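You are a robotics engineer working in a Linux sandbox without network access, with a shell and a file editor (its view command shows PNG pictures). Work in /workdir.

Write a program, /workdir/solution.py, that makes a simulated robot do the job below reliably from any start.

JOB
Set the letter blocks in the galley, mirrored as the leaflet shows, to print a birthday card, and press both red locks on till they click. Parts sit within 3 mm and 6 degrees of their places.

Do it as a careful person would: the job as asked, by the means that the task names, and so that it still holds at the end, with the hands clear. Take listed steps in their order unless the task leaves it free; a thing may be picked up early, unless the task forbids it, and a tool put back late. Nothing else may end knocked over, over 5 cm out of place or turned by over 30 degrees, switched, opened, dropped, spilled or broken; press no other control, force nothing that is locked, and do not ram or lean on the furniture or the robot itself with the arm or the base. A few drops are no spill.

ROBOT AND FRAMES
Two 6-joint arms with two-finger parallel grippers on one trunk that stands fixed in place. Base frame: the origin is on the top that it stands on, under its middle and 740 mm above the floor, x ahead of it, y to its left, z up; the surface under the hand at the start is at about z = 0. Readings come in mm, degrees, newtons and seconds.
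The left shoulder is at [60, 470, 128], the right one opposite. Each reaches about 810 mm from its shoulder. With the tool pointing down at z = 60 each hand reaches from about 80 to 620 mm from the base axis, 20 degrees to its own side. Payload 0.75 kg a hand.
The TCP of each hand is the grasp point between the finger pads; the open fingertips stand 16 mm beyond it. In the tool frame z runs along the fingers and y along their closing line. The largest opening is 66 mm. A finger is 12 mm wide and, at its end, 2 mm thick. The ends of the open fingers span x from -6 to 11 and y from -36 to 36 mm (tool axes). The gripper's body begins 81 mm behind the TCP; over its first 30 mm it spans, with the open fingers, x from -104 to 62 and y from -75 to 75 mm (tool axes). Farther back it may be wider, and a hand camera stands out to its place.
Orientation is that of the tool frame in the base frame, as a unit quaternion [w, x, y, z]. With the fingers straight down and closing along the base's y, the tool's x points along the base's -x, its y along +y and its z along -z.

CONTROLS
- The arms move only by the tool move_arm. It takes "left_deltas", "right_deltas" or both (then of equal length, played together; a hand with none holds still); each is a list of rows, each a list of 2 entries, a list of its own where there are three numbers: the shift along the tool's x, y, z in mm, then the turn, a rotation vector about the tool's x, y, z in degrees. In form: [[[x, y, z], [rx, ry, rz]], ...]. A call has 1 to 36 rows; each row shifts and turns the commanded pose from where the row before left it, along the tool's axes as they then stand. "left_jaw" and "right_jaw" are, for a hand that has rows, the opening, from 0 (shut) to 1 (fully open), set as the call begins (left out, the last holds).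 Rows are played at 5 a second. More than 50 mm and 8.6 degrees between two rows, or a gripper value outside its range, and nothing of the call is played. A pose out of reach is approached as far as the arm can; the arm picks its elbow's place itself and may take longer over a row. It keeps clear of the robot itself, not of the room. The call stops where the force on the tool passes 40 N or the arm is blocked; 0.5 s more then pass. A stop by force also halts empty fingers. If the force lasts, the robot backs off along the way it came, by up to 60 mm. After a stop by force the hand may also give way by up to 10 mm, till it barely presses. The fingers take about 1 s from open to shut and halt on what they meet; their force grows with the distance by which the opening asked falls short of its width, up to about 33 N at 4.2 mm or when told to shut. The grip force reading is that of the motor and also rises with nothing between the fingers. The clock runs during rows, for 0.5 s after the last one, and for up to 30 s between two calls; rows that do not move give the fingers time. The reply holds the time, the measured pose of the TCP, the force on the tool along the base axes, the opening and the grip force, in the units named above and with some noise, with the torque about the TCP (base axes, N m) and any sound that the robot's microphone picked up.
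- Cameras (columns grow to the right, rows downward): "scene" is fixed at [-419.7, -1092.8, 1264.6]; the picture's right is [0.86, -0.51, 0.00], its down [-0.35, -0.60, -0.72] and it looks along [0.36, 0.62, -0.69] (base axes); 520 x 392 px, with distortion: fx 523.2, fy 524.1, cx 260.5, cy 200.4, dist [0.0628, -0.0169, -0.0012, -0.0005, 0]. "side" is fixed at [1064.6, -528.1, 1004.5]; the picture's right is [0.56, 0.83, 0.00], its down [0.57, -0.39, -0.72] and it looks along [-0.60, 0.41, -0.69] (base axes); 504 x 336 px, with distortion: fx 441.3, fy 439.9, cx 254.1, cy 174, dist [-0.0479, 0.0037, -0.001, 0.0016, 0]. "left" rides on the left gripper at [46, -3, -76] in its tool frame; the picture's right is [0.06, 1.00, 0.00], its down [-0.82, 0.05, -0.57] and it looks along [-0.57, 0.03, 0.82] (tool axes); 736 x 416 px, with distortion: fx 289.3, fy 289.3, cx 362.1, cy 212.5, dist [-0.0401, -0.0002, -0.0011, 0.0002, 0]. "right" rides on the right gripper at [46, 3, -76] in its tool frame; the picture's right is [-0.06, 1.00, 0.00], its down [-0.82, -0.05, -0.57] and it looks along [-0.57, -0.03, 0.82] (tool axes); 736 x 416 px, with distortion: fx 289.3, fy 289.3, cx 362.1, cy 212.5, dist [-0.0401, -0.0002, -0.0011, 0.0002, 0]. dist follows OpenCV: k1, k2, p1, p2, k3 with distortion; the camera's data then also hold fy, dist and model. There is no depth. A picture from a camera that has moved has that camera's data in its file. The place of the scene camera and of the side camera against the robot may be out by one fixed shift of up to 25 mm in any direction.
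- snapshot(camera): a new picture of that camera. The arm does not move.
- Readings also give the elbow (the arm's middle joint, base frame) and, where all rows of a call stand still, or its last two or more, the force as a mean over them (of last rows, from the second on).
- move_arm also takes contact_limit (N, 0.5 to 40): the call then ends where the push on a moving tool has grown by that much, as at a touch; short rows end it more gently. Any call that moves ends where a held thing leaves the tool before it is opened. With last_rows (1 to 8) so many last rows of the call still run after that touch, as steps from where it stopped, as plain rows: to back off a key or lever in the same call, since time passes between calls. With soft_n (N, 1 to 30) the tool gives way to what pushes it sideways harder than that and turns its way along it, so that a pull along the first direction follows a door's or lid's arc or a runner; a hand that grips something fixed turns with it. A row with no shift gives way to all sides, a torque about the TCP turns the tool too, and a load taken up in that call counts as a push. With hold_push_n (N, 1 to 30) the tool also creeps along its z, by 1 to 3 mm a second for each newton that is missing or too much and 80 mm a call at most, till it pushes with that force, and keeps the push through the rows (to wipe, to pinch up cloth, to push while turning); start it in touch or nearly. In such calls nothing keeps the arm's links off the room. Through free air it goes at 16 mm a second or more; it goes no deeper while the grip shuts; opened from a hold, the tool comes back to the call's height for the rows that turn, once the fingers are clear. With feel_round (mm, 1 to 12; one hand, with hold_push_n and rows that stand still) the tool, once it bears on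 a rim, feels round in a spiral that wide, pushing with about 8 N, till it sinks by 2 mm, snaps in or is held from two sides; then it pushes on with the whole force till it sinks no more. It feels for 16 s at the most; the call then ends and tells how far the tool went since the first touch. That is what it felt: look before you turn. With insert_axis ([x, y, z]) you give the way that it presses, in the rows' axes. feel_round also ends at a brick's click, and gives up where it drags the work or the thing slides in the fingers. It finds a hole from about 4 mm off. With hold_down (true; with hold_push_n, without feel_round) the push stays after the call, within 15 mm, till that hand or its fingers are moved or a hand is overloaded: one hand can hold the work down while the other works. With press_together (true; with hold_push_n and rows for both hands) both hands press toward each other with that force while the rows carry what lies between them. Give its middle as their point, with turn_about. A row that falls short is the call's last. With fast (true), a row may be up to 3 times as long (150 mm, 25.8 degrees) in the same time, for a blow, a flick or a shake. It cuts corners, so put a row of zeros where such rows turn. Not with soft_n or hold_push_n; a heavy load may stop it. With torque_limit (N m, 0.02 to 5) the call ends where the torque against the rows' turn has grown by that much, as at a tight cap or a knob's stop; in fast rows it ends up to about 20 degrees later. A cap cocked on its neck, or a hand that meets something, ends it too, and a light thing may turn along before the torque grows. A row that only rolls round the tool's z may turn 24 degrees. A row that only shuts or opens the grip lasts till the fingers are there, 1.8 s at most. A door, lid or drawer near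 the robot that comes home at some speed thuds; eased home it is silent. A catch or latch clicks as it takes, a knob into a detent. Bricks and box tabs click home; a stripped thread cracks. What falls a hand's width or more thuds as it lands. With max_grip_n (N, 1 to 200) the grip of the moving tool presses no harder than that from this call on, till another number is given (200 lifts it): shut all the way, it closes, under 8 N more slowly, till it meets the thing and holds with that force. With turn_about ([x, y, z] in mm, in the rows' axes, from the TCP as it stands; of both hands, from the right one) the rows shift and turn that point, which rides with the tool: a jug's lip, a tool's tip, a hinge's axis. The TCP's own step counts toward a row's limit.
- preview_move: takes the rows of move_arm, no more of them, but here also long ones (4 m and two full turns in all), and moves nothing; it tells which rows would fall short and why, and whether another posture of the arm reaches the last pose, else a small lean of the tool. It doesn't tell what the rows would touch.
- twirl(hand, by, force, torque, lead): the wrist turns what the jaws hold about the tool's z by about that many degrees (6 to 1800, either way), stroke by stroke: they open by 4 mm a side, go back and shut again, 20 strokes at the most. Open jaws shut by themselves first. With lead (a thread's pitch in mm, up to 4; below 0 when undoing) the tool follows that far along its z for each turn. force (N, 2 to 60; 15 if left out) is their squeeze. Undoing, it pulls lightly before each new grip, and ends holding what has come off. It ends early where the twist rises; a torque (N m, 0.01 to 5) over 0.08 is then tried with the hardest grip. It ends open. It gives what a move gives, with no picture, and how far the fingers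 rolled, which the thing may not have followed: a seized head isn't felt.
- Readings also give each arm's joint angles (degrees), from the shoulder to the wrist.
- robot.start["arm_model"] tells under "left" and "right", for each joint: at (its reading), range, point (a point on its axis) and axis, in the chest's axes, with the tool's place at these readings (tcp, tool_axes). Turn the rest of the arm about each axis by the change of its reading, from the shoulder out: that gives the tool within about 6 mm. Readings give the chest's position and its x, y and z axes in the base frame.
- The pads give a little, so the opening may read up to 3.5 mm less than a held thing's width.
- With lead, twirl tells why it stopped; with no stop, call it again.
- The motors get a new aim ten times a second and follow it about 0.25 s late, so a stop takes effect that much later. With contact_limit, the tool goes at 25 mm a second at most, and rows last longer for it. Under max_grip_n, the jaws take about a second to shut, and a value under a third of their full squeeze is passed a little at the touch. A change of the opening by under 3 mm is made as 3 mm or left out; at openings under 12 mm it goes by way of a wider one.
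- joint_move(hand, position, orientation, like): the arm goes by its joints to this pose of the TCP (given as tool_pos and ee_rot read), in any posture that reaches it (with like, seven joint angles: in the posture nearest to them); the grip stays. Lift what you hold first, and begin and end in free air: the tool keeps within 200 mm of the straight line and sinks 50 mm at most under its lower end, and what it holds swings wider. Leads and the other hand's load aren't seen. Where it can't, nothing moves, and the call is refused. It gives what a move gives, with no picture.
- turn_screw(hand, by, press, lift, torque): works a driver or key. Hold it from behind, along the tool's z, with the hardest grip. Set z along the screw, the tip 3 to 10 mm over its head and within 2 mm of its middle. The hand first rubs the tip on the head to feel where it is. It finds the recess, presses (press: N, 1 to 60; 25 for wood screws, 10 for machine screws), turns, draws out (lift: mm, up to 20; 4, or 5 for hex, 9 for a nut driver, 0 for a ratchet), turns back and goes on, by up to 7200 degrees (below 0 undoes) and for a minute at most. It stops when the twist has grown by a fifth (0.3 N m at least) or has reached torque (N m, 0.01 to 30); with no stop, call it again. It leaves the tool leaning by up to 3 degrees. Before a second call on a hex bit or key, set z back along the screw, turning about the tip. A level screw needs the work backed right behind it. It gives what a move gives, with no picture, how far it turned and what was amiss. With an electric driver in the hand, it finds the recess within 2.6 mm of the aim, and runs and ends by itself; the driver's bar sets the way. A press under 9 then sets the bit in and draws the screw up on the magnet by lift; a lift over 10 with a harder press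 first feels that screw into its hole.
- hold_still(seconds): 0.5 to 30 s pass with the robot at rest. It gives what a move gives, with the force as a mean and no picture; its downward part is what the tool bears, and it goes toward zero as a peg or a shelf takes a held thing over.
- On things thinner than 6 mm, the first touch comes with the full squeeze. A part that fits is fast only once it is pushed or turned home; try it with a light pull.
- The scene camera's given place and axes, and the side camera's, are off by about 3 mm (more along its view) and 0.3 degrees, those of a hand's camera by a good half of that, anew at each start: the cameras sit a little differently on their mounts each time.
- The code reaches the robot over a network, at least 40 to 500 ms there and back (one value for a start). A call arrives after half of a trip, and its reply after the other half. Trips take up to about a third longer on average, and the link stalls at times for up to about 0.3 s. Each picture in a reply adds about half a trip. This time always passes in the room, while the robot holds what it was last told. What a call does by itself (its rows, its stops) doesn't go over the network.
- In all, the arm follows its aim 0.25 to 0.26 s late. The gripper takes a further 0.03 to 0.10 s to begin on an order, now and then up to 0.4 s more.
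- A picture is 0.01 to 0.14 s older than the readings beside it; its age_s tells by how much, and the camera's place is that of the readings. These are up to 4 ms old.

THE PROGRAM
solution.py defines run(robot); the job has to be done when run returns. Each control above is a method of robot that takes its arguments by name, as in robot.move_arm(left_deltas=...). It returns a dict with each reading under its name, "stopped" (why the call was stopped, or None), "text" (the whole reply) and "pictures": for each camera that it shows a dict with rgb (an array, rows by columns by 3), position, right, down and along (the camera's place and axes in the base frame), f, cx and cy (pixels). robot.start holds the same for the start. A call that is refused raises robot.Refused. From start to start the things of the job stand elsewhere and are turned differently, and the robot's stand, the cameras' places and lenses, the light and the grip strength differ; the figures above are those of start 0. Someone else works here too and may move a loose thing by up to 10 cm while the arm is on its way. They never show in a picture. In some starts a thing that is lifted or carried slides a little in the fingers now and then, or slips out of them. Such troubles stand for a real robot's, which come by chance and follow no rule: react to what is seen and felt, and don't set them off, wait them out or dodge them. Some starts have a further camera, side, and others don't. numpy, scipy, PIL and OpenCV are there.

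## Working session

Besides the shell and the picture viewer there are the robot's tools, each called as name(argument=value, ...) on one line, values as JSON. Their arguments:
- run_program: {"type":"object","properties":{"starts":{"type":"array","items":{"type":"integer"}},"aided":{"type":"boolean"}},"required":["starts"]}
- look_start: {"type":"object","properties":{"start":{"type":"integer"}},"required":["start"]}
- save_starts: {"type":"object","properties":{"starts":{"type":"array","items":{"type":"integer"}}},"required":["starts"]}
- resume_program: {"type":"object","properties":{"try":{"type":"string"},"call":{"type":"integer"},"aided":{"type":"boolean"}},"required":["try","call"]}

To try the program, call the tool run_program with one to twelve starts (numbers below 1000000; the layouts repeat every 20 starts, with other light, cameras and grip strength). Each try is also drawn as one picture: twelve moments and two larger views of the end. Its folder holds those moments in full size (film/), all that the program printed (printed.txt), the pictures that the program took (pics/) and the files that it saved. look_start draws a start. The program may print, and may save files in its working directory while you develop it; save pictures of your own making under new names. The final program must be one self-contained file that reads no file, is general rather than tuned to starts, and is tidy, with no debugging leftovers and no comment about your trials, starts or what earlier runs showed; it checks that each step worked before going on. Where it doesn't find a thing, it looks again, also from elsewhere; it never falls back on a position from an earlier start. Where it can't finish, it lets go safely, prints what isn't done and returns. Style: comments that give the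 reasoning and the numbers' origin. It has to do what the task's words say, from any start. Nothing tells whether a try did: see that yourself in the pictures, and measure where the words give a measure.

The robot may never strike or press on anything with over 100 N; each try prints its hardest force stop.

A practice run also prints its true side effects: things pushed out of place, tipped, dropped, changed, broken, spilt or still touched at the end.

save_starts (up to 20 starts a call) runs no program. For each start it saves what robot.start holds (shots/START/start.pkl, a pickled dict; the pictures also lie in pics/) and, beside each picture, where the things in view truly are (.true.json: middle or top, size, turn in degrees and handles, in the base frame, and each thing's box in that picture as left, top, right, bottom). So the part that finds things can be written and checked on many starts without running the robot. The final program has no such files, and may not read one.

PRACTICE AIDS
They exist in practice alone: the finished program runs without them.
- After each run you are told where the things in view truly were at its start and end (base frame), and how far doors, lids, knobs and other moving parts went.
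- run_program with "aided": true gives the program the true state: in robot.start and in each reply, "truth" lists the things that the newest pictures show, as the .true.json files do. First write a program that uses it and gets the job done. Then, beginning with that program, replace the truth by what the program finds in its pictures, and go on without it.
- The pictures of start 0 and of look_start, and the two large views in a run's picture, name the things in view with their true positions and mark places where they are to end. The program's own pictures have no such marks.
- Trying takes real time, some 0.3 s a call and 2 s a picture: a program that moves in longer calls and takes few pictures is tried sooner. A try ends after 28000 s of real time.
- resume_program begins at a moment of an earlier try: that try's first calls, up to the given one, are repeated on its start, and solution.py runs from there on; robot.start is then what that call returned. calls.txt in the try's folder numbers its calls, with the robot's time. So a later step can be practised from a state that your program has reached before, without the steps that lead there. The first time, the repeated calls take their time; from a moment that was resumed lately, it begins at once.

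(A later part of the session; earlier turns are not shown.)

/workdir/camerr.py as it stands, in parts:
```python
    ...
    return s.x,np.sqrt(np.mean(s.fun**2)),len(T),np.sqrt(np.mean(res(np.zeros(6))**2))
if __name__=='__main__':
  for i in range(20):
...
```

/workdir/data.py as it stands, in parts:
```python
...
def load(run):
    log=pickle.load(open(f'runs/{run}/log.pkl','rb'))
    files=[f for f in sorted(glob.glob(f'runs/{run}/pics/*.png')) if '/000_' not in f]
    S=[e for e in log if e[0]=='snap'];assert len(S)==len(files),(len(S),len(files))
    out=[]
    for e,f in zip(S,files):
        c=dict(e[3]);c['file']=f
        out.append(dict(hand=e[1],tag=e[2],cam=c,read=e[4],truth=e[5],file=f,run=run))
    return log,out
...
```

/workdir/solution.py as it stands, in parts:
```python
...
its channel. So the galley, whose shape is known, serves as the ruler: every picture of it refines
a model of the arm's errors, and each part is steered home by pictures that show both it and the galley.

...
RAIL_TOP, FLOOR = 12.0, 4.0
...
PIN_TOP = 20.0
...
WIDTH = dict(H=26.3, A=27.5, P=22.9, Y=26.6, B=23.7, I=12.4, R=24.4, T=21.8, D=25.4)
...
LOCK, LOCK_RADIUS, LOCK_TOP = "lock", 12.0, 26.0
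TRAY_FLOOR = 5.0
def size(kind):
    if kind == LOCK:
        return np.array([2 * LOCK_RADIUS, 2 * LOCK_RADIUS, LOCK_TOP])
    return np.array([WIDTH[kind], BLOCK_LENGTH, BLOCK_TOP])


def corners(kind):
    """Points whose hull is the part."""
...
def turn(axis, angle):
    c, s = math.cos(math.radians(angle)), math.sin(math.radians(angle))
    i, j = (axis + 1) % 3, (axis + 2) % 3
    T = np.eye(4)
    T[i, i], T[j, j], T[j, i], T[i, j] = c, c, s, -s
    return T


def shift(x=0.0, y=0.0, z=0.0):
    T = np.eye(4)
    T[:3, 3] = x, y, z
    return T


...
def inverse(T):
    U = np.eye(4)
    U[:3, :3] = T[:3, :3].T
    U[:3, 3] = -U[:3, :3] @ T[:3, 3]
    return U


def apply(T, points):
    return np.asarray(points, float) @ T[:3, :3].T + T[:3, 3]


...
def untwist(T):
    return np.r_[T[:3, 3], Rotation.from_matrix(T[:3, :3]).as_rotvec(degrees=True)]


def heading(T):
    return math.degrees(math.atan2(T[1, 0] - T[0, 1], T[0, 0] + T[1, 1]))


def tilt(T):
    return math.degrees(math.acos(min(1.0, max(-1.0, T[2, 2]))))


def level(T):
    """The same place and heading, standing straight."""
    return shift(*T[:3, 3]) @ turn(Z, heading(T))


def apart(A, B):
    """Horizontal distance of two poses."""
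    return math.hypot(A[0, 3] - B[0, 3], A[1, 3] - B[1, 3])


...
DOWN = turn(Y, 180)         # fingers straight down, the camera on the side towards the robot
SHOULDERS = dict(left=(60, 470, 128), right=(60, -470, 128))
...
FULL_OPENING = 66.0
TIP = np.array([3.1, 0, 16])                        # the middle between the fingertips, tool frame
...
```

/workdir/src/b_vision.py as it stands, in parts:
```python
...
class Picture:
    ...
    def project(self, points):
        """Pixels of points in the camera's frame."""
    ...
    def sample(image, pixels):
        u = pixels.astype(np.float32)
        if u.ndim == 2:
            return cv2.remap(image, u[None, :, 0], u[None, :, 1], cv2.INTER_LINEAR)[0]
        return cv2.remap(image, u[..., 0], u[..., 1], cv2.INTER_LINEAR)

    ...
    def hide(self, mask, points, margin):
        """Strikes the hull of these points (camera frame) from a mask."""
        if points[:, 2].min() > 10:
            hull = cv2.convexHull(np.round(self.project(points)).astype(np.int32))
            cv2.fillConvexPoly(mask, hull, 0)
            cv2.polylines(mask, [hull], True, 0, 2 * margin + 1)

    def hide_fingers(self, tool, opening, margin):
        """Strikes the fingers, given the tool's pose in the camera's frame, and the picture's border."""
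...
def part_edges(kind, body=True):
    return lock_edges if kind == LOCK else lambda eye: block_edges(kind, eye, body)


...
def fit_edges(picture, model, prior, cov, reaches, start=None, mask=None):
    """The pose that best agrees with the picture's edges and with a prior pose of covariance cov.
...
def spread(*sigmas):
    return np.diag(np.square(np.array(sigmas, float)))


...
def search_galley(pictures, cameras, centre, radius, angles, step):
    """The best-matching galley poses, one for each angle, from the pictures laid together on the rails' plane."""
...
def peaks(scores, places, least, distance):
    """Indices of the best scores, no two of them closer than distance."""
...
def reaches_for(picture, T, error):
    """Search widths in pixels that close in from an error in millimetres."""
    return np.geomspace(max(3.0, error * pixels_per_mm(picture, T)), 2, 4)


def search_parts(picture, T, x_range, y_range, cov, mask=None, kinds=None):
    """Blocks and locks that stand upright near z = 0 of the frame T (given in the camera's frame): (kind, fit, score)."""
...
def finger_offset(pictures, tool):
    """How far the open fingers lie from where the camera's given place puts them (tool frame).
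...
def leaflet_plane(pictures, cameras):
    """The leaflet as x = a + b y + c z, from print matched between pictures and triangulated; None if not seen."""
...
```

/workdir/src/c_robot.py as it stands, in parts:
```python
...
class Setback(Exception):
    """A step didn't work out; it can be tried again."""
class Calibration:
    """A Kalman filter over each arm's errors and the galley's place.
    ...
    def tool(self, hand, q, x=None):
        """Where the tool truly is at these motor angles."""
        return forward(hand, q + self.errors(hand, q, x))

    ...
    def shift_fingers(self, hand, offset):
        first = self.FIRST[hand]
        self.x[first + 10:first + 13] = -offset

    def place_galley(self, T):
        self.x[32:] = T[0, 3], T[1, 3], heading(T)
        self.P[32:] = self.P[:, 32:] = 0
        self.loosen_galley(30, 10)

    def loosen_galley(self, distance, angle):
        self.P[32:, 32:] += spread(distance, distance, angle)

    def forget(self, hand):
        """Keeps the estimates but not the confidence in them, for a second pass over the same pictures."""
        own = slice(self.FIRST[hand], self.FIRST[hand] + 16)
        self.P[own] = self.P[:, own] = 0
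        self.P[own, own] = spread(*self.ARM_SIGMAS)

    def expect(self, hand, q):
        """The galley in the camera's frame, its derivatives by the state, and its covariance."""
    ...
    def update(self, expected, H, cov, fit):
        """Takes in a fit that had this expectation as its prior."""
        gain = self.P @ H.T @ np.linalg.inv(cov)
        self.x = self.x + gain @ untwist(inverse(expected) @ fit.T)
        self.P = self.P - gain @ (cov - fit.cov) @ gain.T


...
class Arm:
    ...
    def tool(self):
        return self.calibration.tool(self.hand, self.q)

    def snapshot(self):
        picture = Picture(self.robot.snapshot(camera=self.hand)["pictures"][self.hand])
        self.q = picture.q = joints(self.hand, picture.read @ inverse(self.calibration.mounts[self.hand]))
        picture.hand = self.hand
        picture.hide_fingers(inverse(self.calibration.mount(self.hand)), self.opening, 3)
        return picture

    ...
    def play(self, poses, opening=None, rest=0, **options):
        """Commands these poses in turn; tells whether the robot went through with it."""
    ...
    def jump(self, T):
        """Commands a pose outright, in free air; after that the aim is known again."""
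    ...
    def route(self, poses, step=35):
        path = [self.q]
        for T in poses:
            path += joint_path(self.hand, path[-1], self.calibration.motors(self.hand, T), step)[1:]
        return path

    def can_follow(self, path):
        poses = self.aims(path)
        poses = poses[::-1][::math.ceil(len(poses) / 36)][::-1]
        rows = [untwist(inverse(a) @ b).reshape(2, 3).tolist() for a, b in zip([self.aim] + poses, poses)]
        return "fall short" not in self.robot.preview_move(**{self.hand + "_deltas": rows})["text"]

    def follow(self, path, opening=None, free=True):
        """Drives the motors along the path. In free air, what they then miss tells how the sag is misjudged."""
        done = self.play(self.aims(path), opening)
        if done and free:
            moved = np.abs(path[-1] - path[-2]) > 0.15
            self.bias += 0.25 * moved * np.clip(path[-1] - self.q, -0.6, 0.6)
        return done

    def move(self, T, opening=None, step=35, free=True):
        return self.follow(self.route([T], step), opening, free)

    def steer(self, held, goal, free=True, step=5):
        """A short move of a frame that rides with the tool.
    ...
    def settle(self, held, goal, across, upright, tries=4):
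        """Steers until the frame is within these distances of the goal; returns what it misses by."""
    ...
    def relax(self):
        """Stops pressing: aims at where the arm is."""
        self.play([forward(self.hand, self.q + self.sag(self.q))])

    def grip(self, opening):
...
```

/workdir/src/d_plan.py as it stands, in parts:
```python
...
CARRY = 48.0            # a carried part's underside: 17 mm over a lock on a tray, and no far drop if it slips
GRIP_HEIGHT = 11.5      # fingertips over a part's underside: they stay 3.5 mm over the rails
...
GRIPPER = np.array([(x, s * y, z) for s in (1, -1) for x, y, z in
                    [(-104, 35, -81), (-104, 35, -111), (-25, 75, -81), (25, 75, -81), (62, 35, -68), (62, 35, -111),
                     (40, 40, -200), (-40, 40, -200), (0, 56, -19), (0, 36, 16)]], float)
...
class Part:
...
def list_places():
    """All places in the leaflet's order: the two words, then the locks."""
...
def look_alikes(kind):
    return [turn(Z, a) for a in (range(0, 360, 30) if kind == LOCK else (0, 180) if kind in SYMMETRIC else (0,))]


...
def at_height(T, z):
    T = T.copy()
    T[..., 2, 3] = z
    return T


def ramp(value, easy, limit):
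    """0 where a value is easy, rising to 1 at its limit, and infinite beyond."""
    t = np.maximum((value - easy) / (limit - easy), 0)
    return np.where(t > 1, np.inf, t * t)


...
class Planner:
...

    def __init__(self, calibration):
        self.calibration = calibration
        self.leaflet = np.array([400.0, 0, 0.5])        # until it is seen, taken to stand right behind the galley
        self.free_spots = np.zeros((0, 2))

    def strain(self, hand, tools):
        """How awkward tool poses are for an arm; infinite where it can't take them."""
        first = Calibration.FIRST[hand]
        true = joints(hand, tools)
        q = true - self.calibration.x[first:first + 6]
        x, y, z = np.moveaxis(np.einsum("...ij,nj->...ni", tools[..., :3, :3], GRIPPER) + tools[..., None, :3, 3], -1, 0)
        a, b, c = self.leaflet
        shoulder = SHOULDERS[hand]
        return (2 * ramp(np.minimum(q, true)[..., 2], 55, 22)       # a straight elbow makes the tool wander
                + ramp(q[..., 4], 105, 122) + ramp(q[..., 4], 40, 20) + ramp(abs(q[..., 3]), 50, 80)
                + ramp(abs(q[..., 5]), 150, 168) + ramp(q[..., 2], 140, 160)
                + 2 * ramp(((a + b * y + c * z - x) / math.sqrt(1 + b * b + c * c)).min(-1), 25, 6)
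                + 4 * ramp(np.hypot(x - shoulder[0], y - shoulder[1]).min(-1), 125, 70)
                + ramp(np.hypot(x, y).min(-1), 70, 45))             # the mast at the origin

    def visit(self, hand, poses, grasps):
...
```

```bash
cd /workdir; cat > src/e_scene.py <<'E'

# ---------------------------------------------------------------------------------------------- what is where

class Scene:
    """What the pictures have shown of the galley, the loose parts, the set parts and the part in the hand."""

    def __init__(self, calibration):
        self.calibration = calibration
        self.places = list_places()
        self.parts = []
        self.galley = np.eye(4)     # as last seen, by the arm that saw it: better nearby than the filter's estimate
        self.held = None            # a Part whose pose is in the tool's frame

    def camera(self, picture):
        return self.calibration.camera(picture.hand, picture.q)

    def set_parts(self):
        return [Part(p.kind, self.galley @ p.found) for p in self.places if p.found is not None]

    def clear_of_hand(self, picture):
        mask = picture.free.copy()
        if self.held:
            T = inverse(self.calibration.mount(picture.hand)) @ self.held.T
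            picture.hide(mask, apply(T, corners(self.held.kind)), 4)
        return mask

    def fit_galley(self, picture):
        """Fits the galley where it is expected and, if the picture bears that out, learns from it."""
        expected, H, cov = self.calibration.expect(picture.hand, picture.q)
        start, doubt = expected, math.sqrt(max(cov[0, 0], cov[1, 1]))
        if doubt > 4:
            angles = np.arange(-12, 13, 2) if cov[5, 5] > 4 else np.arange(-4, 5, 2)
            best = search_galley([picture], [inverse(expected)], (0, 0), min(3 * doubt, 45), angles, 2)[0][1]
            start = expected @ best
        mask = self.clear_of_hand(picture)
        for place in self.places:
            if place.found is not None:
                picture.hide(mask, apply(start @ place.found, corners(place.kind)), 4)
        reaches = [10, 7, 5, 3, 2] if doubt > 4 else [8, 5, 3, 2] if doubt > 1 else [4, 3, 2]
        fit = fit_edges(picture, galley_edges, expected, cov, reaches, start, mask)
        # The long edges fit anywhere along the rails: the cross edges in view have to agree by themselves.
        ends = fit.seen & (abs(fit.edges[:, Y + 3]) > 0.5)
        ok = fit.seen.sum() >= 50 and fit.quality > 0.7 and (ends.sum() < 10 or fit.good[ends].mean() > 0.45)
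        log("    galley", picture.hand, f"doubt {doubt:.1f} q {fit.quality:.2f} n {fit.seen.sum()} ends {fit.good[ends].sum()}/{ends.sum()}", ok, untwist(inverse(expected) @ fit.T))   #D
        if not ok:
            return None
        self.calibration.update(expected, H, cov, fit)
        self.galley = self.camera(picture) @ fit.T
        return fit

    def find_galley(self, pictures):
        """Searches the middle of the table for the galley; tells whether it is found."""
        guesses = []
        for _, T in search_galley(pictures, [self.camera(p) for p in pictures], (290, 0), 190, range(0, 360, 5), 3):
            if len(guesses) < 3 and all(abs(heading(inverse(T) @ other)) > 25 for other in guesses):
                guesses.append(T)
        before, best = (self.calibration.x, self.calibration.P), (0, None)
        for guess in guesses:
            self.calibration.x, self.calibration.P = (a.copy() for a in before)
            self.calibration.place_galley(guess)
            fits = [f for f in map(self.fit_galley, self.fullest_first(pictures)) if f]
            on_ends = sum(f.good[abs(f.edges[:, Y + 3]) > 0.5].sum() for f in fits)
            score = sum(f.good.sum() for f in fits) if on_ends >= 40 else 0
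            log("  galley guess", guess[:2, 3], heading(guess), score, on_ends)   #D
            if score > best[0]:
                best = score, (self.calibration.x, self.calibration.P)
            if len(fits) == len(pictures) and score:
                break
        self.calibration.x, self.calibration.P = best[1] or before
        self.galley = self.calibration.galley()
        return best[0] > 0

    def fullest_first(self, pictures):
        """Those pictures that should show the galley, by how much of it."""
        def in_view(picture):
            points = apply(inverse(self.camera(picture)) @ self.calibration.galley(), GALLEY_EDGES[:, :3])
            return np.sum(picture.sample(picture.free, picture.project(points)) * (points[:, 2] > 20))
        return sorted((p for p in pictures if in_view(p) > 100), key=in_view, reverse=True)

    def look_for_parts(self, picture, centre, x_span, y_span, leaflet):
        """Brings the list of loose parts up to date within a window round centre."""
        camera, mask = self.camera(picture), self.clear_of_hand(picture)
        window = inverse(camera) @ shift(*centre)
        height = camera[2, 3]
        seen = []
        for kind, fit, score in search_parts(picture, window, x_span, y_span, spread(3, 3, 4, 0.6, 0.6, 6), mask):
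            T = camera @ fit.T
            on_leaflet = T[0, 3] > leaflet[0] + leaflet[1] * T[1, 3]        # it has pictures of the parts
            if not on_leaflet and all(apart(T, other.T) > 10 for other in self.set_parts()):
                seen.append(Part(kind, T, score - height / 1000))           # a near look counts for more
        for part in seen:
            rivals = [p for p in self.parts if apart(p.T, part.T) < 16]
            if height < 200 or all(p.score < part.score for p in rivals):
                self.parts = [p for p in self.parts if p not in rivals] + [part]
        return seen

    def see_held(self, picture):
        """Measures the part in the hand anew; tells whether it is still there.

        It may slide and turn between the pads, but they keep it centred and square."""
        kind, mount = self.held.kind, self.calibration.mount(picture.hand)
        to_part = np.kron(np.eye(2), self.held.T[:3, :3].T)
        cov = to_part @ spread(2.5, 0.6, 2.5, 0.7, 4, 0.7) @ to_part.T
        prior, everywhere = inverse(mount) @ self.held.T, np.ones_like(picture.free)
        fit = fit_edges(picture, part_edges(kind), prior, cov, [8, 5, 3, 2], mask=everywhere)
        if fit.quality < 0.7:
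            for _, other, _ in search_parts(picture, prior, (-12, 12), (-12, 12), 4 * cov, everywhere, [kind]):
                fit = max(fit, other, key=lambda f: f.quality)
        log("    held", f"q {fit.quality:.2f}", untwist(inverse(prior) @ fit.T))   #D
        if fit.quality < 0.55:
            return False
        self.held.T = mount @ fit.T
        return True

    def see_set(self, picture, place, expected):
        """The pose in the galley's frame of the part at a place, or None if it isn't about where expected."""
        galley = inverse(self.camera(picture)) @ self.galley
        fit = fit_edges(picture, part_edges(place.kind, body=False), galley @ expected, spread(2, 1.5, 1.5, 1.5, 1.5, 3),
                        reaches_for(picture, galley @ expected, 3), mask=self.clear_of_hand(picture))
        log("    set", place.name, f"q {fit.quality:.2f} seen {fit.seen.mean():.2f}", untwist(inverse(galley @ place.T) @ fit.T))   #D
        return inverse(galley) @ fit.T if fit.quality > 0.65 and fit.seen.mean() > 0.6 else None

    def bare_table(self, pictures):
        """Spots in the middle with room for a part: where the table has the colour that it has round the galley."""
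        step = 4
        xs, ys = np.arange(40, 480, step), np.arange(-260, 260, step)
        colours = []
        for picture in pictures:
            T = inverse(self.camera(picture))
            rgb = picture.plan(cv2.GaussianBlur(picture.rgb.astype(np.float32), (0, 0), 1.5), T, xs, ys, 0)
            hue = (rgb[..., 2] - rgb[..., 0]) / (rgb[..., 2] + rgb[..., 0] + 20)
            colours.append(np.where(picture.plan(picture.free, T, xs, ys, 0) > 0, hue, np.nan))
        hue = np.ma.median(np.ma.masked_invalid(colours), 0).filled(np.nan)
        x, y = np.meshgrid(xs, ys)
        local = apply(inverse(self.calibration.galley()), np.stack([x, y, 0 * x], -1))
        outside = np.hypot(np.maximum(abs(local[..., 0]) - 124, 0), np.maximum(abs(local[..., 1]) - 60, 0))
        table = np.nanmedian(hue[(outside > 8) & (outside < 20)])
        bare = np.uint8((abs(hue - table) < max(0.06, 0.55 * abs(table))) & (outside > 0))
        room = cv2.distanceTransform(cv2.medianBlur(bare, 3), cv2.DIST_L2, 5) * step
        # A block's half diagonal is 22 mm; the rest is for the fingers and the error of this map.
        rows, columns = np.nonzero((room > 34) & (x >= 110) & (abs(y) < 200))
        spots = np.c_[xs[columns], ys[rows]]
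        save("bare", np.uint8(np.clip(room * 4, 0, 255)))   #D
        return spots[peaks(np.minimum(room[rows, columns], 45) - abs(spots[:, 1]) / 100, spots, 0, 22)]

E
cat > src/f_job.py <<'E'

# ---------------------------------------------------------------------------------------------- the job

class Job:
    def __init__(self, robot):
        self.calibration = Calibration()
        self.arms = {hand: Arm(robot, hand, self.calibration) for hand in SHOULDERS}
        self.scene = Scene(self.calibration)
        self.planner = Planner(self.calibration)
        self.working = None         # the arm that isn't parked

    # ------------------------------------------------------------------------------------------ getting about

    @staticmethod
    def parking(arm):
        return shift(290, arm.side * 390, 220) @ DOWN

    def use(self, hand):
        """Only one arm is out at a time."""
        if self.working and self.working.hand != hand:
            self.travel(self.working, self.parking(self.working), FULL_OPENING)
        self.working = self.arms.get(hand)
        return self.working

    def rise(self, arm, step=12):
        """Straight up, until the fingertips are as high as when carrying."""
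        lack = CARRY + GRIP_HEIGHT - apply(arm.tool, TIP)[2]
        if lack > 6:
            arm.move(shift(z=lack) @ arm.tool, step=step)
        if not arm.aim_known:
            arm.jump(arm.tool)

    def travel(self, arm, goal, opening=None):
        """To a pose at carrying height or above: straight if that is clear, else by way of roomier places."""
        self.rise(arm)
        start = arm.tool

        def drawn_in(T, share):
            easy = np.array([330, arm.side * 230, max(T[2, 3], 110)])
            return shift(*(share * (easy - T[:3, 3]))) @ T
        for share in (0, 0.3, 0.6, 1):
            path = arm.route([drawn_in(start, share), drawn_in(goal, share), goal] if share else [goal])
            tools = np.array([self.calibration.tool(arm.hand, q) for q in path])
            if (share == 1 or self.planner.keeps_clear(tools)) and arm.can_follow(path):
                if arm.follow(path, opening):
                    return
                break
        raise Setback("the arm can't get there")

    # ------------------------------------------------------------------------------------------ looking round

    def survey(self, arm, shifted=0):
        """Pictures of the arm's half of the table. From this height each one adds a strip 100 mm deep."""
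        pictures = []
        for x, y in ((235, 330), (320, 340), (405, 340), (405, 150), (320, 130), (235, 110), (150, 110), (160, 260)):
            self.travel(arm, shift(x, arm.side * (y - shifted), 220 - shifted) @ turn(Z, shifted) @ DOWN, FULL_OPENING)
            pictures.append(arm.snapshot())
        return pictures

    def galley_views(self, arm):
        """Pictures of the galley with the wrist turned and leant in several ways, which sets its errors apart."""
        pictures = []
        for along, spin, lean in ((70, 0, 12), (-70, 60, -12), (-70, 180, 12), (70, -100, -12)):
            view = self.calibration.galley() @ shift(along, 0, 140) @ turn(Z, spin) @ turn(Y, lean) @ DOWN
            for share in np.arange(0, 0.6, 0.1):
                nearer = shift(*(share * (np.array([230, arm.side * 300, 140]) - view[:3, 3]))) @ view
                if self.planner.strain(arm.hand, nearer) < 1.2:
                    self.travel(arm, nearer)
                    pictures.append(arm.snapshot())
                    self.scene.fit_galley(pictures[-1])
                    break
        return pictures

    def explore(self):
        """Finds the galley, calibrates each arm on it, and then finds the leaflet, the parts and the bare table."""
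        for arm in self.arms.values():
            arm.jump(self.parking(arm))
        everything, surveys = [], []
        for hand in self.arms:
            arm = self.use(hand)
            for shifted in (0, 30, -20):
                pictures = self.survey(arm, shifted)
                nominal = inverse(self.calibration.mounts[hand])
                self.calibration.shift_fingers(hand, finger_offset(pictures, nominal))
                for picture in pictures:
                    picture.hide_fingers(inverse(self.calibration.mount(hand)), arm.opening, 3)
                middle = [p for p in pictures if abs(p.read[1, 3]) < 200]
                if everything and sum(bool(self.scene.fit_galley(p)) for p in self.scene.fullest_first(middle)) >= 2:
                    break
                if self.scene.find_galley(middle):
                    break
            else:
                raise Setback("the galley isn't to be seen")
            surveys += pictures
            pictures = pictures + self.galley_views(arm)
            # The first fits were linearised far from the truth; go over them again.
            self.calibration.forget(hand)
            self.calibration.loosen_galley(2, 0.5)
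            for picture in self.scene.fullest_first(pictures):
                self.scene.fit_galley(picture)
            everything += pictures
            log("calibration", hand, self.calibration.x[Calibration.FIRST[hand]:][:16], self.calibration.x[32:])   #D
        leaflet = leaflet_plane(everything, [self.scene.camera(p) for p in everything])
        self.take_stock(surveys, np.array([520.0, 0, 0.5]) if leaflet is None else leaflet)
        if leaflet is None:         # then allow for one right behind the farthest thing
            outline = apply(self.calibration.galley(), GALLEY_EDGES[:, :3])
            leaflet = np.array([max([outline[:, 0].max()] + [p.T[0, 3] + 20 for p in self.scene.parts]) + 15, 0, 0.5])
        self.planner.leaflet = leaflet
        spots = self.scene.bare_table(surveys)
        self.planner.free_spots = spots[spots[:, 0] < leaflet[0] + leaflet[1] * spots[:, 1] - 45]
        log("leaflet", leaflet, "spots", len(self.planner.free_spots))   #D
        log("parts", *[f"{p.kind}{np.round(p.T[:3, 3])}/{heading(p.T):.0f}/{p.score:.2f}" for p in self.scene.parts])   #D

    def take_stock(self, pictures, leaflet):
        for picture in pictures:
            x, y, z = self.scene.camera(picture)[:3, 3]
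            self.scene.look_for_parts(picture, (x, y, TRAY_FLOOR / 2), (-0.1 * z, 0.9 * z), (-z, z), leaflet)

    def look_at_galley(self, arm):
        """A picture that updates the galley's pose, and that of the part in the hand."""
        picture = arm.snapshot()
        if self.scene.held and not self.scene.see_held(picture):
            raise Setback("the part isn't in the hand")
        if not self.scene.fit_galley(picture):
            self.calibration.loosen_galley(8, 3)
            if not self.scene.fit_galley(picture):
                raise Setback("the galley isn't where it was")
        return picture

    # ------------------------------------------------------------------------------------------ picking up

    def choose(self, place):
        """The easiest plans for a place. Where a letter comes twice, the other place gets its due."""
        scene = self.scene
        parts = [p for p in scene.parts if p.kind == place.kind]
        later = [p for p in scene.places if p.kind == place.kind and p.found is None and p is not place]

        def plans(part, target):
            return self.planner.plans(part, target, [p for p in scene.parts if p is not part] + scene.set_parts(),
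                                      scene.set_parts())

        def due(part):
            if not later or len(parts) < 2:
                return 0
            return min([p.cost for other in parts if other is not part for p in plans(other, later[0])[:1]] + [5])
        options = [(plan.cost + extra, plan) for part in parts for extra in [due(part)] for plan in plans(part, place)]
        return [plan for _, plan in sorted(options, key=lambda option: option[0])]

    def look_at_part(self, arm, part):
        """A close look at a part; returns it as it is now."""
        picture = arm.snapshot()
        self.scene.parts.remove(part)
        seen = self.scene.look_for_parts(picture, part.T[:3, 3], (-50, 50), (-50, 50), self.planner.leaflet)
        same = [p for p in seen if p.kind == part.kind and apart(p.T, part.T) < 20]
        if not same:
            raise Setback("the part isn't where it was")
        log("  part", part.kind, untwist(inverse(part.T) @ same[0].T), f"z {same[0].T[2, 3]:.1f} score {same[0].score:.2f}")   #D
        return same[0]

    def pick(self, plan):
        arm, part, grasp = self.use(plan.hand), plan.part, plan.grasp
        meant = level(part.T) @ plan.facing
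        self.travel(arm, at_height(meant, CARRY) @ grasp, plan.opening)
        # Look from carrying height, then again with the fingertips 8 mm over the part.
        for lift in (size(part.kind)[2] + 8 - GRIP_HEIGHT, None):
            part = self.look_at_part(arm, part)
            if part.kind == LOCK:
                meant = shift(*part.T[:3, 3]) @ turn(Z, heading(meant))
            else:
                now = min((level(part.T) @ f for f in look_alikes(part.kind)), key=lambda T: abs(heading(inverse(meant) @ T)))
                if abs(heading(inverse(meant) @ now)) > 12:
                    raise Setback("the part has been turned")
                meant = now
            if lift:
                arm.move(shift(z=lift) @ meant @ grasp, step=12)
        spare = (plan.opening - size(part.kind)[0 if abs(grasp[0, 1]) > 0.5 else 1]) / 2
        arm.settle(inverse(grasp), shift(z=size(part.kind)[2] + 8 - GRIP_HEIGHT) @ meant, spare - 2, 5)
        arm.move(meant @ grasp, step=7, free=False)
        miss = arm.settle(inverse(grasp), meant, 1.8, 1.8)
        if np.abs(miss[:3]).max() > 3.5:
            raise Setback("the fingers don't get down round the part")
        arm.grip(0)
        width = plan.opening - 2 * spare
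        log("  gripped", arm.opening, width)   #D
        if not width - 4.5 < arm.opening < width + 2:        # the pads give by up to 3.5 mm
            arm.grip(plan.opening)
            raise Setback("the fingers didn't close on the part")
        self.scene.parts.remove(part)
        # The pads centre the part and square it up; what is left is how it sits between them.
        held = inverse(arm.tool) @ meant
        ideal = inverse(grasp)
        pitch = untwist(held @ grasp)[3 + Y]
        self.scene.held = Part(part.kind, shift(held[0, 3], 0, held[2, 3]) @ turn(Y, pitch) @ shift(*-ideal[:3, 3]) @ ideal)
        self.rise(arm)
        if not self.scene.see_held(arm.snapshot()):
            raise Setback("the part isn't in the hand")
        log("  in hand", untwist(grasp @ self.scene.held.T))   #D
        return arm

    # ------------------------------------------------------------------------------------------ putting down

    def let_go(self, arm):
        """Opens by 4 mm a side, which fits between the two lines, and goes straight up."""
        arm.relax()
        arm.grip(arm.opening + 9)
        self.scene.held = None
        self.rise(arm, step=8)

    def put_down(self, arm, spot):
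        held = self.scene.held
        self.travel(arm, at_height(spot, CARRY) @ inverse(held.T))
        if not self.scene.see_held(arm.snapshot()):
            raise Setback("the part isn't in the hand")
        arm.move(at_height(spot, 8) @ inverse(held.T), step=12)
        arm.move(at_height(spot, -4) @ inverse(held.T), step=4, free=False)     # the soft arm makes that 2 N
        self.scene.parts.append(Part(held.kind, at_height(level(arm.tool @ held.T), 0)))
        self.let_go(arm)

    def in_galley(self, arm):
        """The held part's pose in the galley's frame."""
        return inverse(self.scene.galley) @ arm.tool @ self.scene.held.T

    def set_block(self, arm, place):
        scene, held = self.scene, self.scene.held
        tight = place.T.copy()
        if place.before:
            tight[0, 3] = place.before.found[0, 3] - (WIDTH[place.before.kind] + WIDTH[place.kind]) / 2
        loose = shift(-3.5) @ tight
        self.travel(arm, self.calibration.galley() @ at_height(loose, CARRY) @ inverse(held.T))
        self.look_at_galley(arm)
        arm.move(scene.galley @ at_height(shift(-1) @ loose, RAIL_TOP + 6) @ inverse(held.T), step=10)
        self.look_at_galley(arm)
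        aside = 0.0
        for attempt in range(12):
            arm.settle(held.T, scene.galley @ at_height(loose, RAIL_TOP + 4), (1.5, 0.5), 2.5)
            arm.steer(held.T, scene.galley @ at_height(shift(y=aside) @ loose, FLOOR - 2), free=False, step=4)
            log("  by readings", untwist(inverse(tight) @ self.in_galley(arm)))   #D
            self.calibration.loosen_galley(0.7, 0.3)
            self.look_at_galley(arm)
            miss = untwist(inverse(tight) @ self.in_galley(arm))
            log("  peck", attempt, miss)   #D
            if miss[Z] < RAIL_TOP - FLOOR - 2:
                break
            aside -= 0.4 * miss[Y]
        else:
            raise Setback("the block doesn't go into its channel")
        for attempt in range(4):
            if miss[X] > -0.3 and miss[Z] < 1:
                break
            arm.steer(held.T, scene.galley @ shift(0.8, miss[Y], -2) @ tight, free=False, step=2)
            self.calibration.loosen_galley(0.7, 0.3)
            self.look_at_galley(arm)
            miss = untwist(inverse(tight) @ self.in_galley(arm))
            log("  slide", attempt, miss)   #D
        place.found = at_height(self.in_galley(arm), FLOOR)
        self.let_go(arm)
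        self.calibration.loosen_galley(0.7, 0.3)
        picture = self.look_at_galley(arm)
        place.found = scene.see_set(picture, place, place.found)
        if place.found is None:
            raise Setback("the block isn't in its place")

    def set_lock(self, arm, place):
        scene, held = self.scene, self.scene.held
        target = place.T @ turn(Z, 0)
        self.travel(arm, self.calibration.galley() @ at_height(target, CARRY) @ inverse(held.T))
        self.look_at_galley(arm)
        arm.move(scene.galley @ at_height(target, PIN_TOP + 6) @ inverse(held.T), step=10)
        self.look_at_galley(arm)
        for attempt in range(6):
            arm.settle(held.T, scene.galley @ at_height(target, PIN_TOP + 4), 0.5, 2.5)
            arm.steer(held.T, scene.galley @ at_height(target, FLOOR), free=False, step=4)
            self.calibration.loosen_galley(0.7, 0.3)
            log(arm.text)   #D
            self.look_at_galley(arm)
            miss = untwist(inverse(target) @ self.in_galley(arm))
            log("  peck", attempt, miss)   #D
            if miss[Z] < PIN_TOP - FLOOR - 2.5:
                break
        for attempt in range(6):
            down = arm.tool[:3, :3].T @ -scene.galley[:3, 2]
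            arm.play([], rest=10, hold_push_n=6 + 4 * attempt, insert_axis=down.tolist())
            log(*[l for l in arm.text.split("\n") if not l.startswith(("left", "right", "chest")) or "force" in l and l.startswith(arm.hand)])   #D
            self.look_at_galley(arm)
            miss = untwist(inverse(target) @ self.in_galley(arm))
            log("  press", attempt, miss)   #D
            if miss[Z] < 0.7:
                break
        arm.aim_known = False
        place.found = self.in_galley(arm)
        self.let_go(arm)
        picture = self.look_at_galley(arm)
        scene.see_set(picture, place, place.found)

    def fill(self, place):
        for attempt in range(3):
            try:
                plans = self.choose(place)
                if not plans:
                    raise Setback("no part")
                plan = plans[0]
                log("==", place.name, plan.hand, f"cost {plan.cost:.2f} lean {180 - tilt(plan.grasp):.0f} open {plan.opening:.0f}", plan.part.T[:3, 3], "" if plan.stopover is None else plan.stopover[:2, 3])   #D
                arm = self.pick(plan)
                if plan.stopover is not None:
                    self.put_down(arm, plan.stopover)
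                    continue
                (self.set_lock if place.kind == LOCK else self.set_block)(arm, place)
                return
            except Setback as setback:
                log("SETBACK", setback)   #D
                if self.scene.held:
                    raise
        raise Setback("gave up")

    def do(self):
        self.explore()
        for place in self.scene.places:
            self.fill(place)
        self.use(None)


def run(robot):
    try:
        Job(robot).do()
    except Setback as setback:
        print("Not done:", setback)
E
python3 - <<'E'
s=open('src/d_plan.py').read()
s=s.replace('''        x, y, z = np.moveaxis(np.einsum("...ij,nj->...ni", tools[..., :3, :3], GRIPPER) + tools[..., None, :3, 3], -1, 0)
        a, b, c = self.leaflet
        shoulder = SHOULDERS[hand]
''','''        leaflet, mast, shoulder = self.clearances(tools)
''')
s=s.replace('''                + 2 * ramp(((a + b * y + c * z - x) / math.sqrt(1 + b * b + c * c)).min(-1), 25, 6)
                + 4 * ramp(np.hypot(x - shoulder[0], y - shoulder[1]).min(-1), 125, 70)
                + ramp(np.hypot(x, y).min(-1), 70, 45))             # the mast at the origin
''','''                + 2 * ramp(leaflet, 25, 6) + ramp(mast, 70, 45) + 4 * ramp(shoulder, 125, 70))
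''')
s=s.replace('''    def strain(self, hand, tools):''','''    def clearances(self, tools):
        """The gripper's distance from the leaflet, from the mast at the origin and from the nearer shoulder's axis."""
        x, y, z = np.moveaxis(np.einsum("...ij,nj->...ni", tools[..., :3, :3], GRIPPER) + tools[..., None, :3, 3], -1, 0)
        a, b, c = self.leaflet
        return (((a + b * y + c * z - x) / math.sqrt(1 + b * b + c * c)).min(-1), np.hypot(x, y).min(-1),
                np.hypot(x - SHOULDERS["left"][0], abs(y) - SHOULDERS["left"][1]).min(-1))

    def keeps_clear(self, tools):
        """Whether a path stays 15 mm off the leaflet, or at least as far off as its ends are."""
        leaflet = self.clearances(tools)[0]
        return leaflet.min() >= min(15, leaflet[0] - 1, leaflet[-1] - 1)

    def strain(self, hand, tools):''')
open('src/d_plan.py','w').write(s)
E
cat > src/z_debug.py <<'E'


import pickle as _pickle, traceback as _tb
np.set_printoptions(linewidth=200, suppress=True, precision=2)
_CALLS = []
def log(*a): print(f"[{len(_CALLS)}]", *a)
def save(name, im): cv2.imwrite(f"dbg_{name}.png", im)
class _Spy:
    def __init__(s, robot): s._r = robot; s.start = robot.start; s.Refused = robot.Refused
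    def __getattr__(s, name):
        def call(**kw):
            try: r = getattr(s._r, name)(**kw)
            except s.Refused as e:
                _CALLS.append((name, kw, str(e))); raise
            c = dict(r); c['pictures'] = {k: {a: b for a, b in v.items() if a != 'rgb'} for k, v in (r.get('pictures') or {}).items()}
            _CALLS.append((name, kw, c))
            extra = [l for l in r['text'].split('\n') if not l.startswith(('left', 'right', 'chest', 'time', 'every')) and name != 'snapshot']
            if extra: log('TEXT', *extra)
            return r
        return call
_run = run
def run(robot):
    try: _run(_Spy(robot))
    except Exception: print(_tb.format_exc())
    finally:
        _pickle.dump(({k: v for k, v in robot.start.items() if k != 'pictures'}, _CALLS), open('log.pkl', 'wb'))
E
cat > build.py <<'E'
import glob,sys
final='final' in sys.argv
s=''.join(open(f).read() for f in sorted(glob.glob('src/*.py')) if not(final and 'z_' in f))
if final:s=''.join(l for l in s.splitlines(True) if not l.rstrip().endswith('#D'))
compile(s,'solution.py','exec');open('solution.py','w').write(s);print(len(s.splitlines()),'lines')
E
cat > replay.py <<'E'
"""python3 replay.py RUN : runs the current source against a logged run's replies"""
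import pickle,glob,cv2,sys,os
class Refused(Exception):pass
class End(BaseException):pass
class Robot:
    Refused=Refused
    def __init__(s,run,stop=10**9):
        s.start,s.calls=pickle.load(open(f'runs/{run}/log.pkl','rb'));s.i=0;s.stop=stop
        s.files=[f for f in sorted(glob.glob(f'runs/{run}/pics/*.png'),key=lambda f:int(os.path.basename(f).split('_')[0])) if '/000_' not in f];s.k=0
    def __getattr__(s,name):
        def call(**kw):
            if s.i>=min(len(s.calls),s.stop) or s.calls[s.i][0]!=name:raise End(f'{s.i} {name}')
            r=s.calls[s.i][2];s.i+=1
            if isinstance(r,str):raise Refused(r)
            for c in r['pictures'].values():c['rgb']=cv2.imread(s.files[s.k])[:,:,::-1].copy();s.k+=1
            return r
        return call
def source():
    g={'__name__':'builtins'};exec(compile(''.join(open(f).read() for f in sorted(glob.glob('src/*.py'))),'sol','exec'),g);g['save']=lambda n,im:cv2.imwrite(f'v/{n}.png',im);return g
def replay(run,stop=10**9,quiet=False,g=None):
    g=g or source();r=Robot(run,stop)
    if quiet:g['log']=lambda *a:0
    job=g['Job'](g['_Spy'](r))
    try:job.do()
    except (End,g['Setback']) as e:print('END',repr(e))
    return g,job,r
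if __name__=='__main__':replay(sys.argv[1])
E
python3 build.py
```

```text
1483 lines
```

run_program(starts=[0], aided=true)

```text
start 0: the program ran to its end; ended at 221 s after 207 calls; force stops 0; side effects: none; picture: runs/008_start0/film.png
truly, at the start (base frame, mm): type galley middle [269.0, -50.0, 10.0], turned 154.0 degrees; letter h block middle [257.0, 177.0, 17.0], turned 24.0 degrees; letter a block middle [329.0, 327.0, 17.0], turned 25.0 degrees; letter p block middle [386.0, -256.0, 17.0], turned 109.0 degrees; letter p block middle [290.0, -224.0, 17.0], turned -146.0 degrees; letter y block middle [298.0, 247.0, 17.0], turned 8.0 degrees; letter b block middle [298.0, -309.0, 17.0], turned 178.0 degrees; letter i block middle [397.0, -350.0, 17.0], turned 94.0 degrees; letter r block middle [457.0, 365.0, 12.0], turned 100.0 degrees; letter t block middle [254.0, 355.0, 17.0], turned -114.0 degrees; letter h block middle [289.0, -404.0, 17.0], turned 108.0 degrees; letter d block middle [346.0, -386.0, 17.0], turned 107.0 degrees; letter a block middle [328.0, 160.0, 17.0], turned 150.0 degrees; letter y block middle [394.0, 265.0, 17.0], turned -132.0 degrees; line lock middle [455.0, 114.0, 13.0], turned 52.0 degrees; line lock middle [243.0, -343.0, 18.0], turned 150.0 degrees
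truly, at the end (base frame, mm): type galley middle [269.0, -50.0, 10.0], turned 154.0 degrees; letter h block middle [201.0, -48.0, 18.0], turned 154.0 degrees; letter a block middle [226.0, -61.0, 18.0], turned 154.0 degrees; letter p block middle [371.0, -319.0, 17.0], turned 105.0 degrees; letter p block middle [250.0, -73.0, 18.0], turned 154.0 degrees; letter y block middle [298.0, 247.0, 17.0], turned 8.0 degrees; letter b block middle [298.0, -309.0, 17.0], turned 178.0 degrees; letter i block middle [397.0, -350.0, 17.0], turned 94.0 degrees; letter r block middle [457.0, 365.0, 12.0], turned 100.0 degrees; letter t block middle [254.0, 355.0, 17.0], turned -114.0 degrees; letter h block middle [289.0, -404.0, 17.0], turned 108.0 degrees; letter d block middle [346.0, -386.0, 17.0], turned 107.0 degrees; letter a block middle [328.0, 160.0, 17.0], turned 150.0 degrees; letter y block middle [394.0, 265.0, 17.0], turned -132.0 degrees; line lock middle [455.0, 114.0, 13.0], turned 52.0 degrees; line lock middle [243.0, -343.0, 18.0], turned 150.0 degrees
[ 387.45 -254.52    0.2 ] 
[175] SETBACK the part isn't where it was
[175] == P, letter 3 of HAPPY right cost 0.00 lean 0 open 48 [ 289.83 -225.36    2.36] 
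[178]   part P [-1.38 -1.99  1.59 -0.37  1.04  0.14] z 3.9 score 1.74
[180]   part P [-0.15 -0.09 -0.03  0.   -0.28  0.18] z 3.9 score 1.76
[180]     settle 0 [-0.1  -0.98 -0.36 -0.06 -0.12 -0.1 ]
[181]     settle 0 [-0.17  1.21  0.89 -0.05 -0.07  0.17]
[183]   gripped 32.8 34.0
[185]     held q 0.87 [ 0.6  -1.51 -0.92  0.36  0.46 -0.31]
[185]   in hand [ 0.14 -1.51 -0.6   0.36  0.53 -0.31]
[188]     held q 0.79 [ 0.27 -0.05  0.28 -0.18 -0.41 -0.03]
[188]     galley right doubt 0.6 q 0.99 n 261 ends 15/15 True [-0.08 -0.67  0.42 -0.03 -0.04  0.15]
[190]     held q 0.85 [-0.09 -0.01 -0.19 -0.01  0.07 -0.04]
[190]     galley right doubt 0.5 q 1.00 n 259 ends 14/14 True [-0.11 -0.22  0.01  0.08 -0.04  0.15]
[190]     settle 0 [-1.43  2.95  2.99 -0.15 -0.09 -0.58]
[191]     settle 1 [-0.11 -1.5   1.88 -0.99 -0.52  0.02]
[192]     settle 2 [ 0.03 -1.36  1.37 -1.1  -0.54  0.13]
[193]     settle 3 [ 0.24 -0.17  0.18 -0.63 -0.58  0.02]
[194]   by readings [-3.45 -0.52  0.5   0.04 -0.46  0.  ]
[195]     held q 0.73 [ 0.55  0.06  0.43  0.12 -0.79 -0.03]
[195]     galley right doubt 0.8 q 1.00 n 254 ends 16/16 True [ 0.04 -0.22 -0.07  0.13 -0.05  0.09]
[195]   peck 0 [-2.4   0.5   1.06  0.11 -1.34 -0.03]
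[197]     held q 0.69 [ 0.01 -0.13 -0.12 -0.45 -0.21  0.14]
[197]     galley right doubt 0.9 q 1.00 n 254 ends 16/16 True [-0.04  0.11  0.27  0.11 -0.05 -0.01]
[197]   slide 0 [-2.37  0.09  0.9  -0.42 -0.03  0.09]
[199]     held q 0.71 [-0.01  0.04  0.    0.12  0.17  0.01]
[199]     galley right doubt 0.9 q 1.00 n 258 ends 16/16 True [-0.09  0.07  0.03  0.1  -0.04  0.02]
[199]   slide 1 [-0.97 -0.4   0.86 -0.43 -0.44 -0.15]
[201]     held q 0.69 [ 0.03  0.04  0.04  0.12  0.02 -0.07]
[201]     galley right doubt 0.9 q 1.00 n 256 ends 16/16 True [ 0.02 -0.23  0.17  0.09 -0.03 -0.01]
[201]   slide 2 [-0.78 -0.48  0.91 -0.22 -0.55  0.03]
[203]     held q 0.70 [ 0.08  0.   -0.03 -0.02 -0.2   0.06]
[203]     galley right doubt 0.9 q 1.00 n 257 ends 16/16 True [ 0.06  0.01  0.18  0.08 -0.04 -0.01]
[203]   slide 3 [-0.65 -0.46  0.89 -0.25 -0.83  0.16]
[207]     galley right doubt 0.9 q 1.00 n 337 ends 16/16 True [-0.08  0.29  0.53 -0.04 -0.02 -0.01]
[207]     set P, letter 3 of HAPPY q 0.92 seen 1.00 [-2.63 -0.38  1.14 -0.04 -0.53  0.42]
[207] SETBACK no part
[207] SETBACK no part
[207] SETBACK no part
Not done: gave up
```

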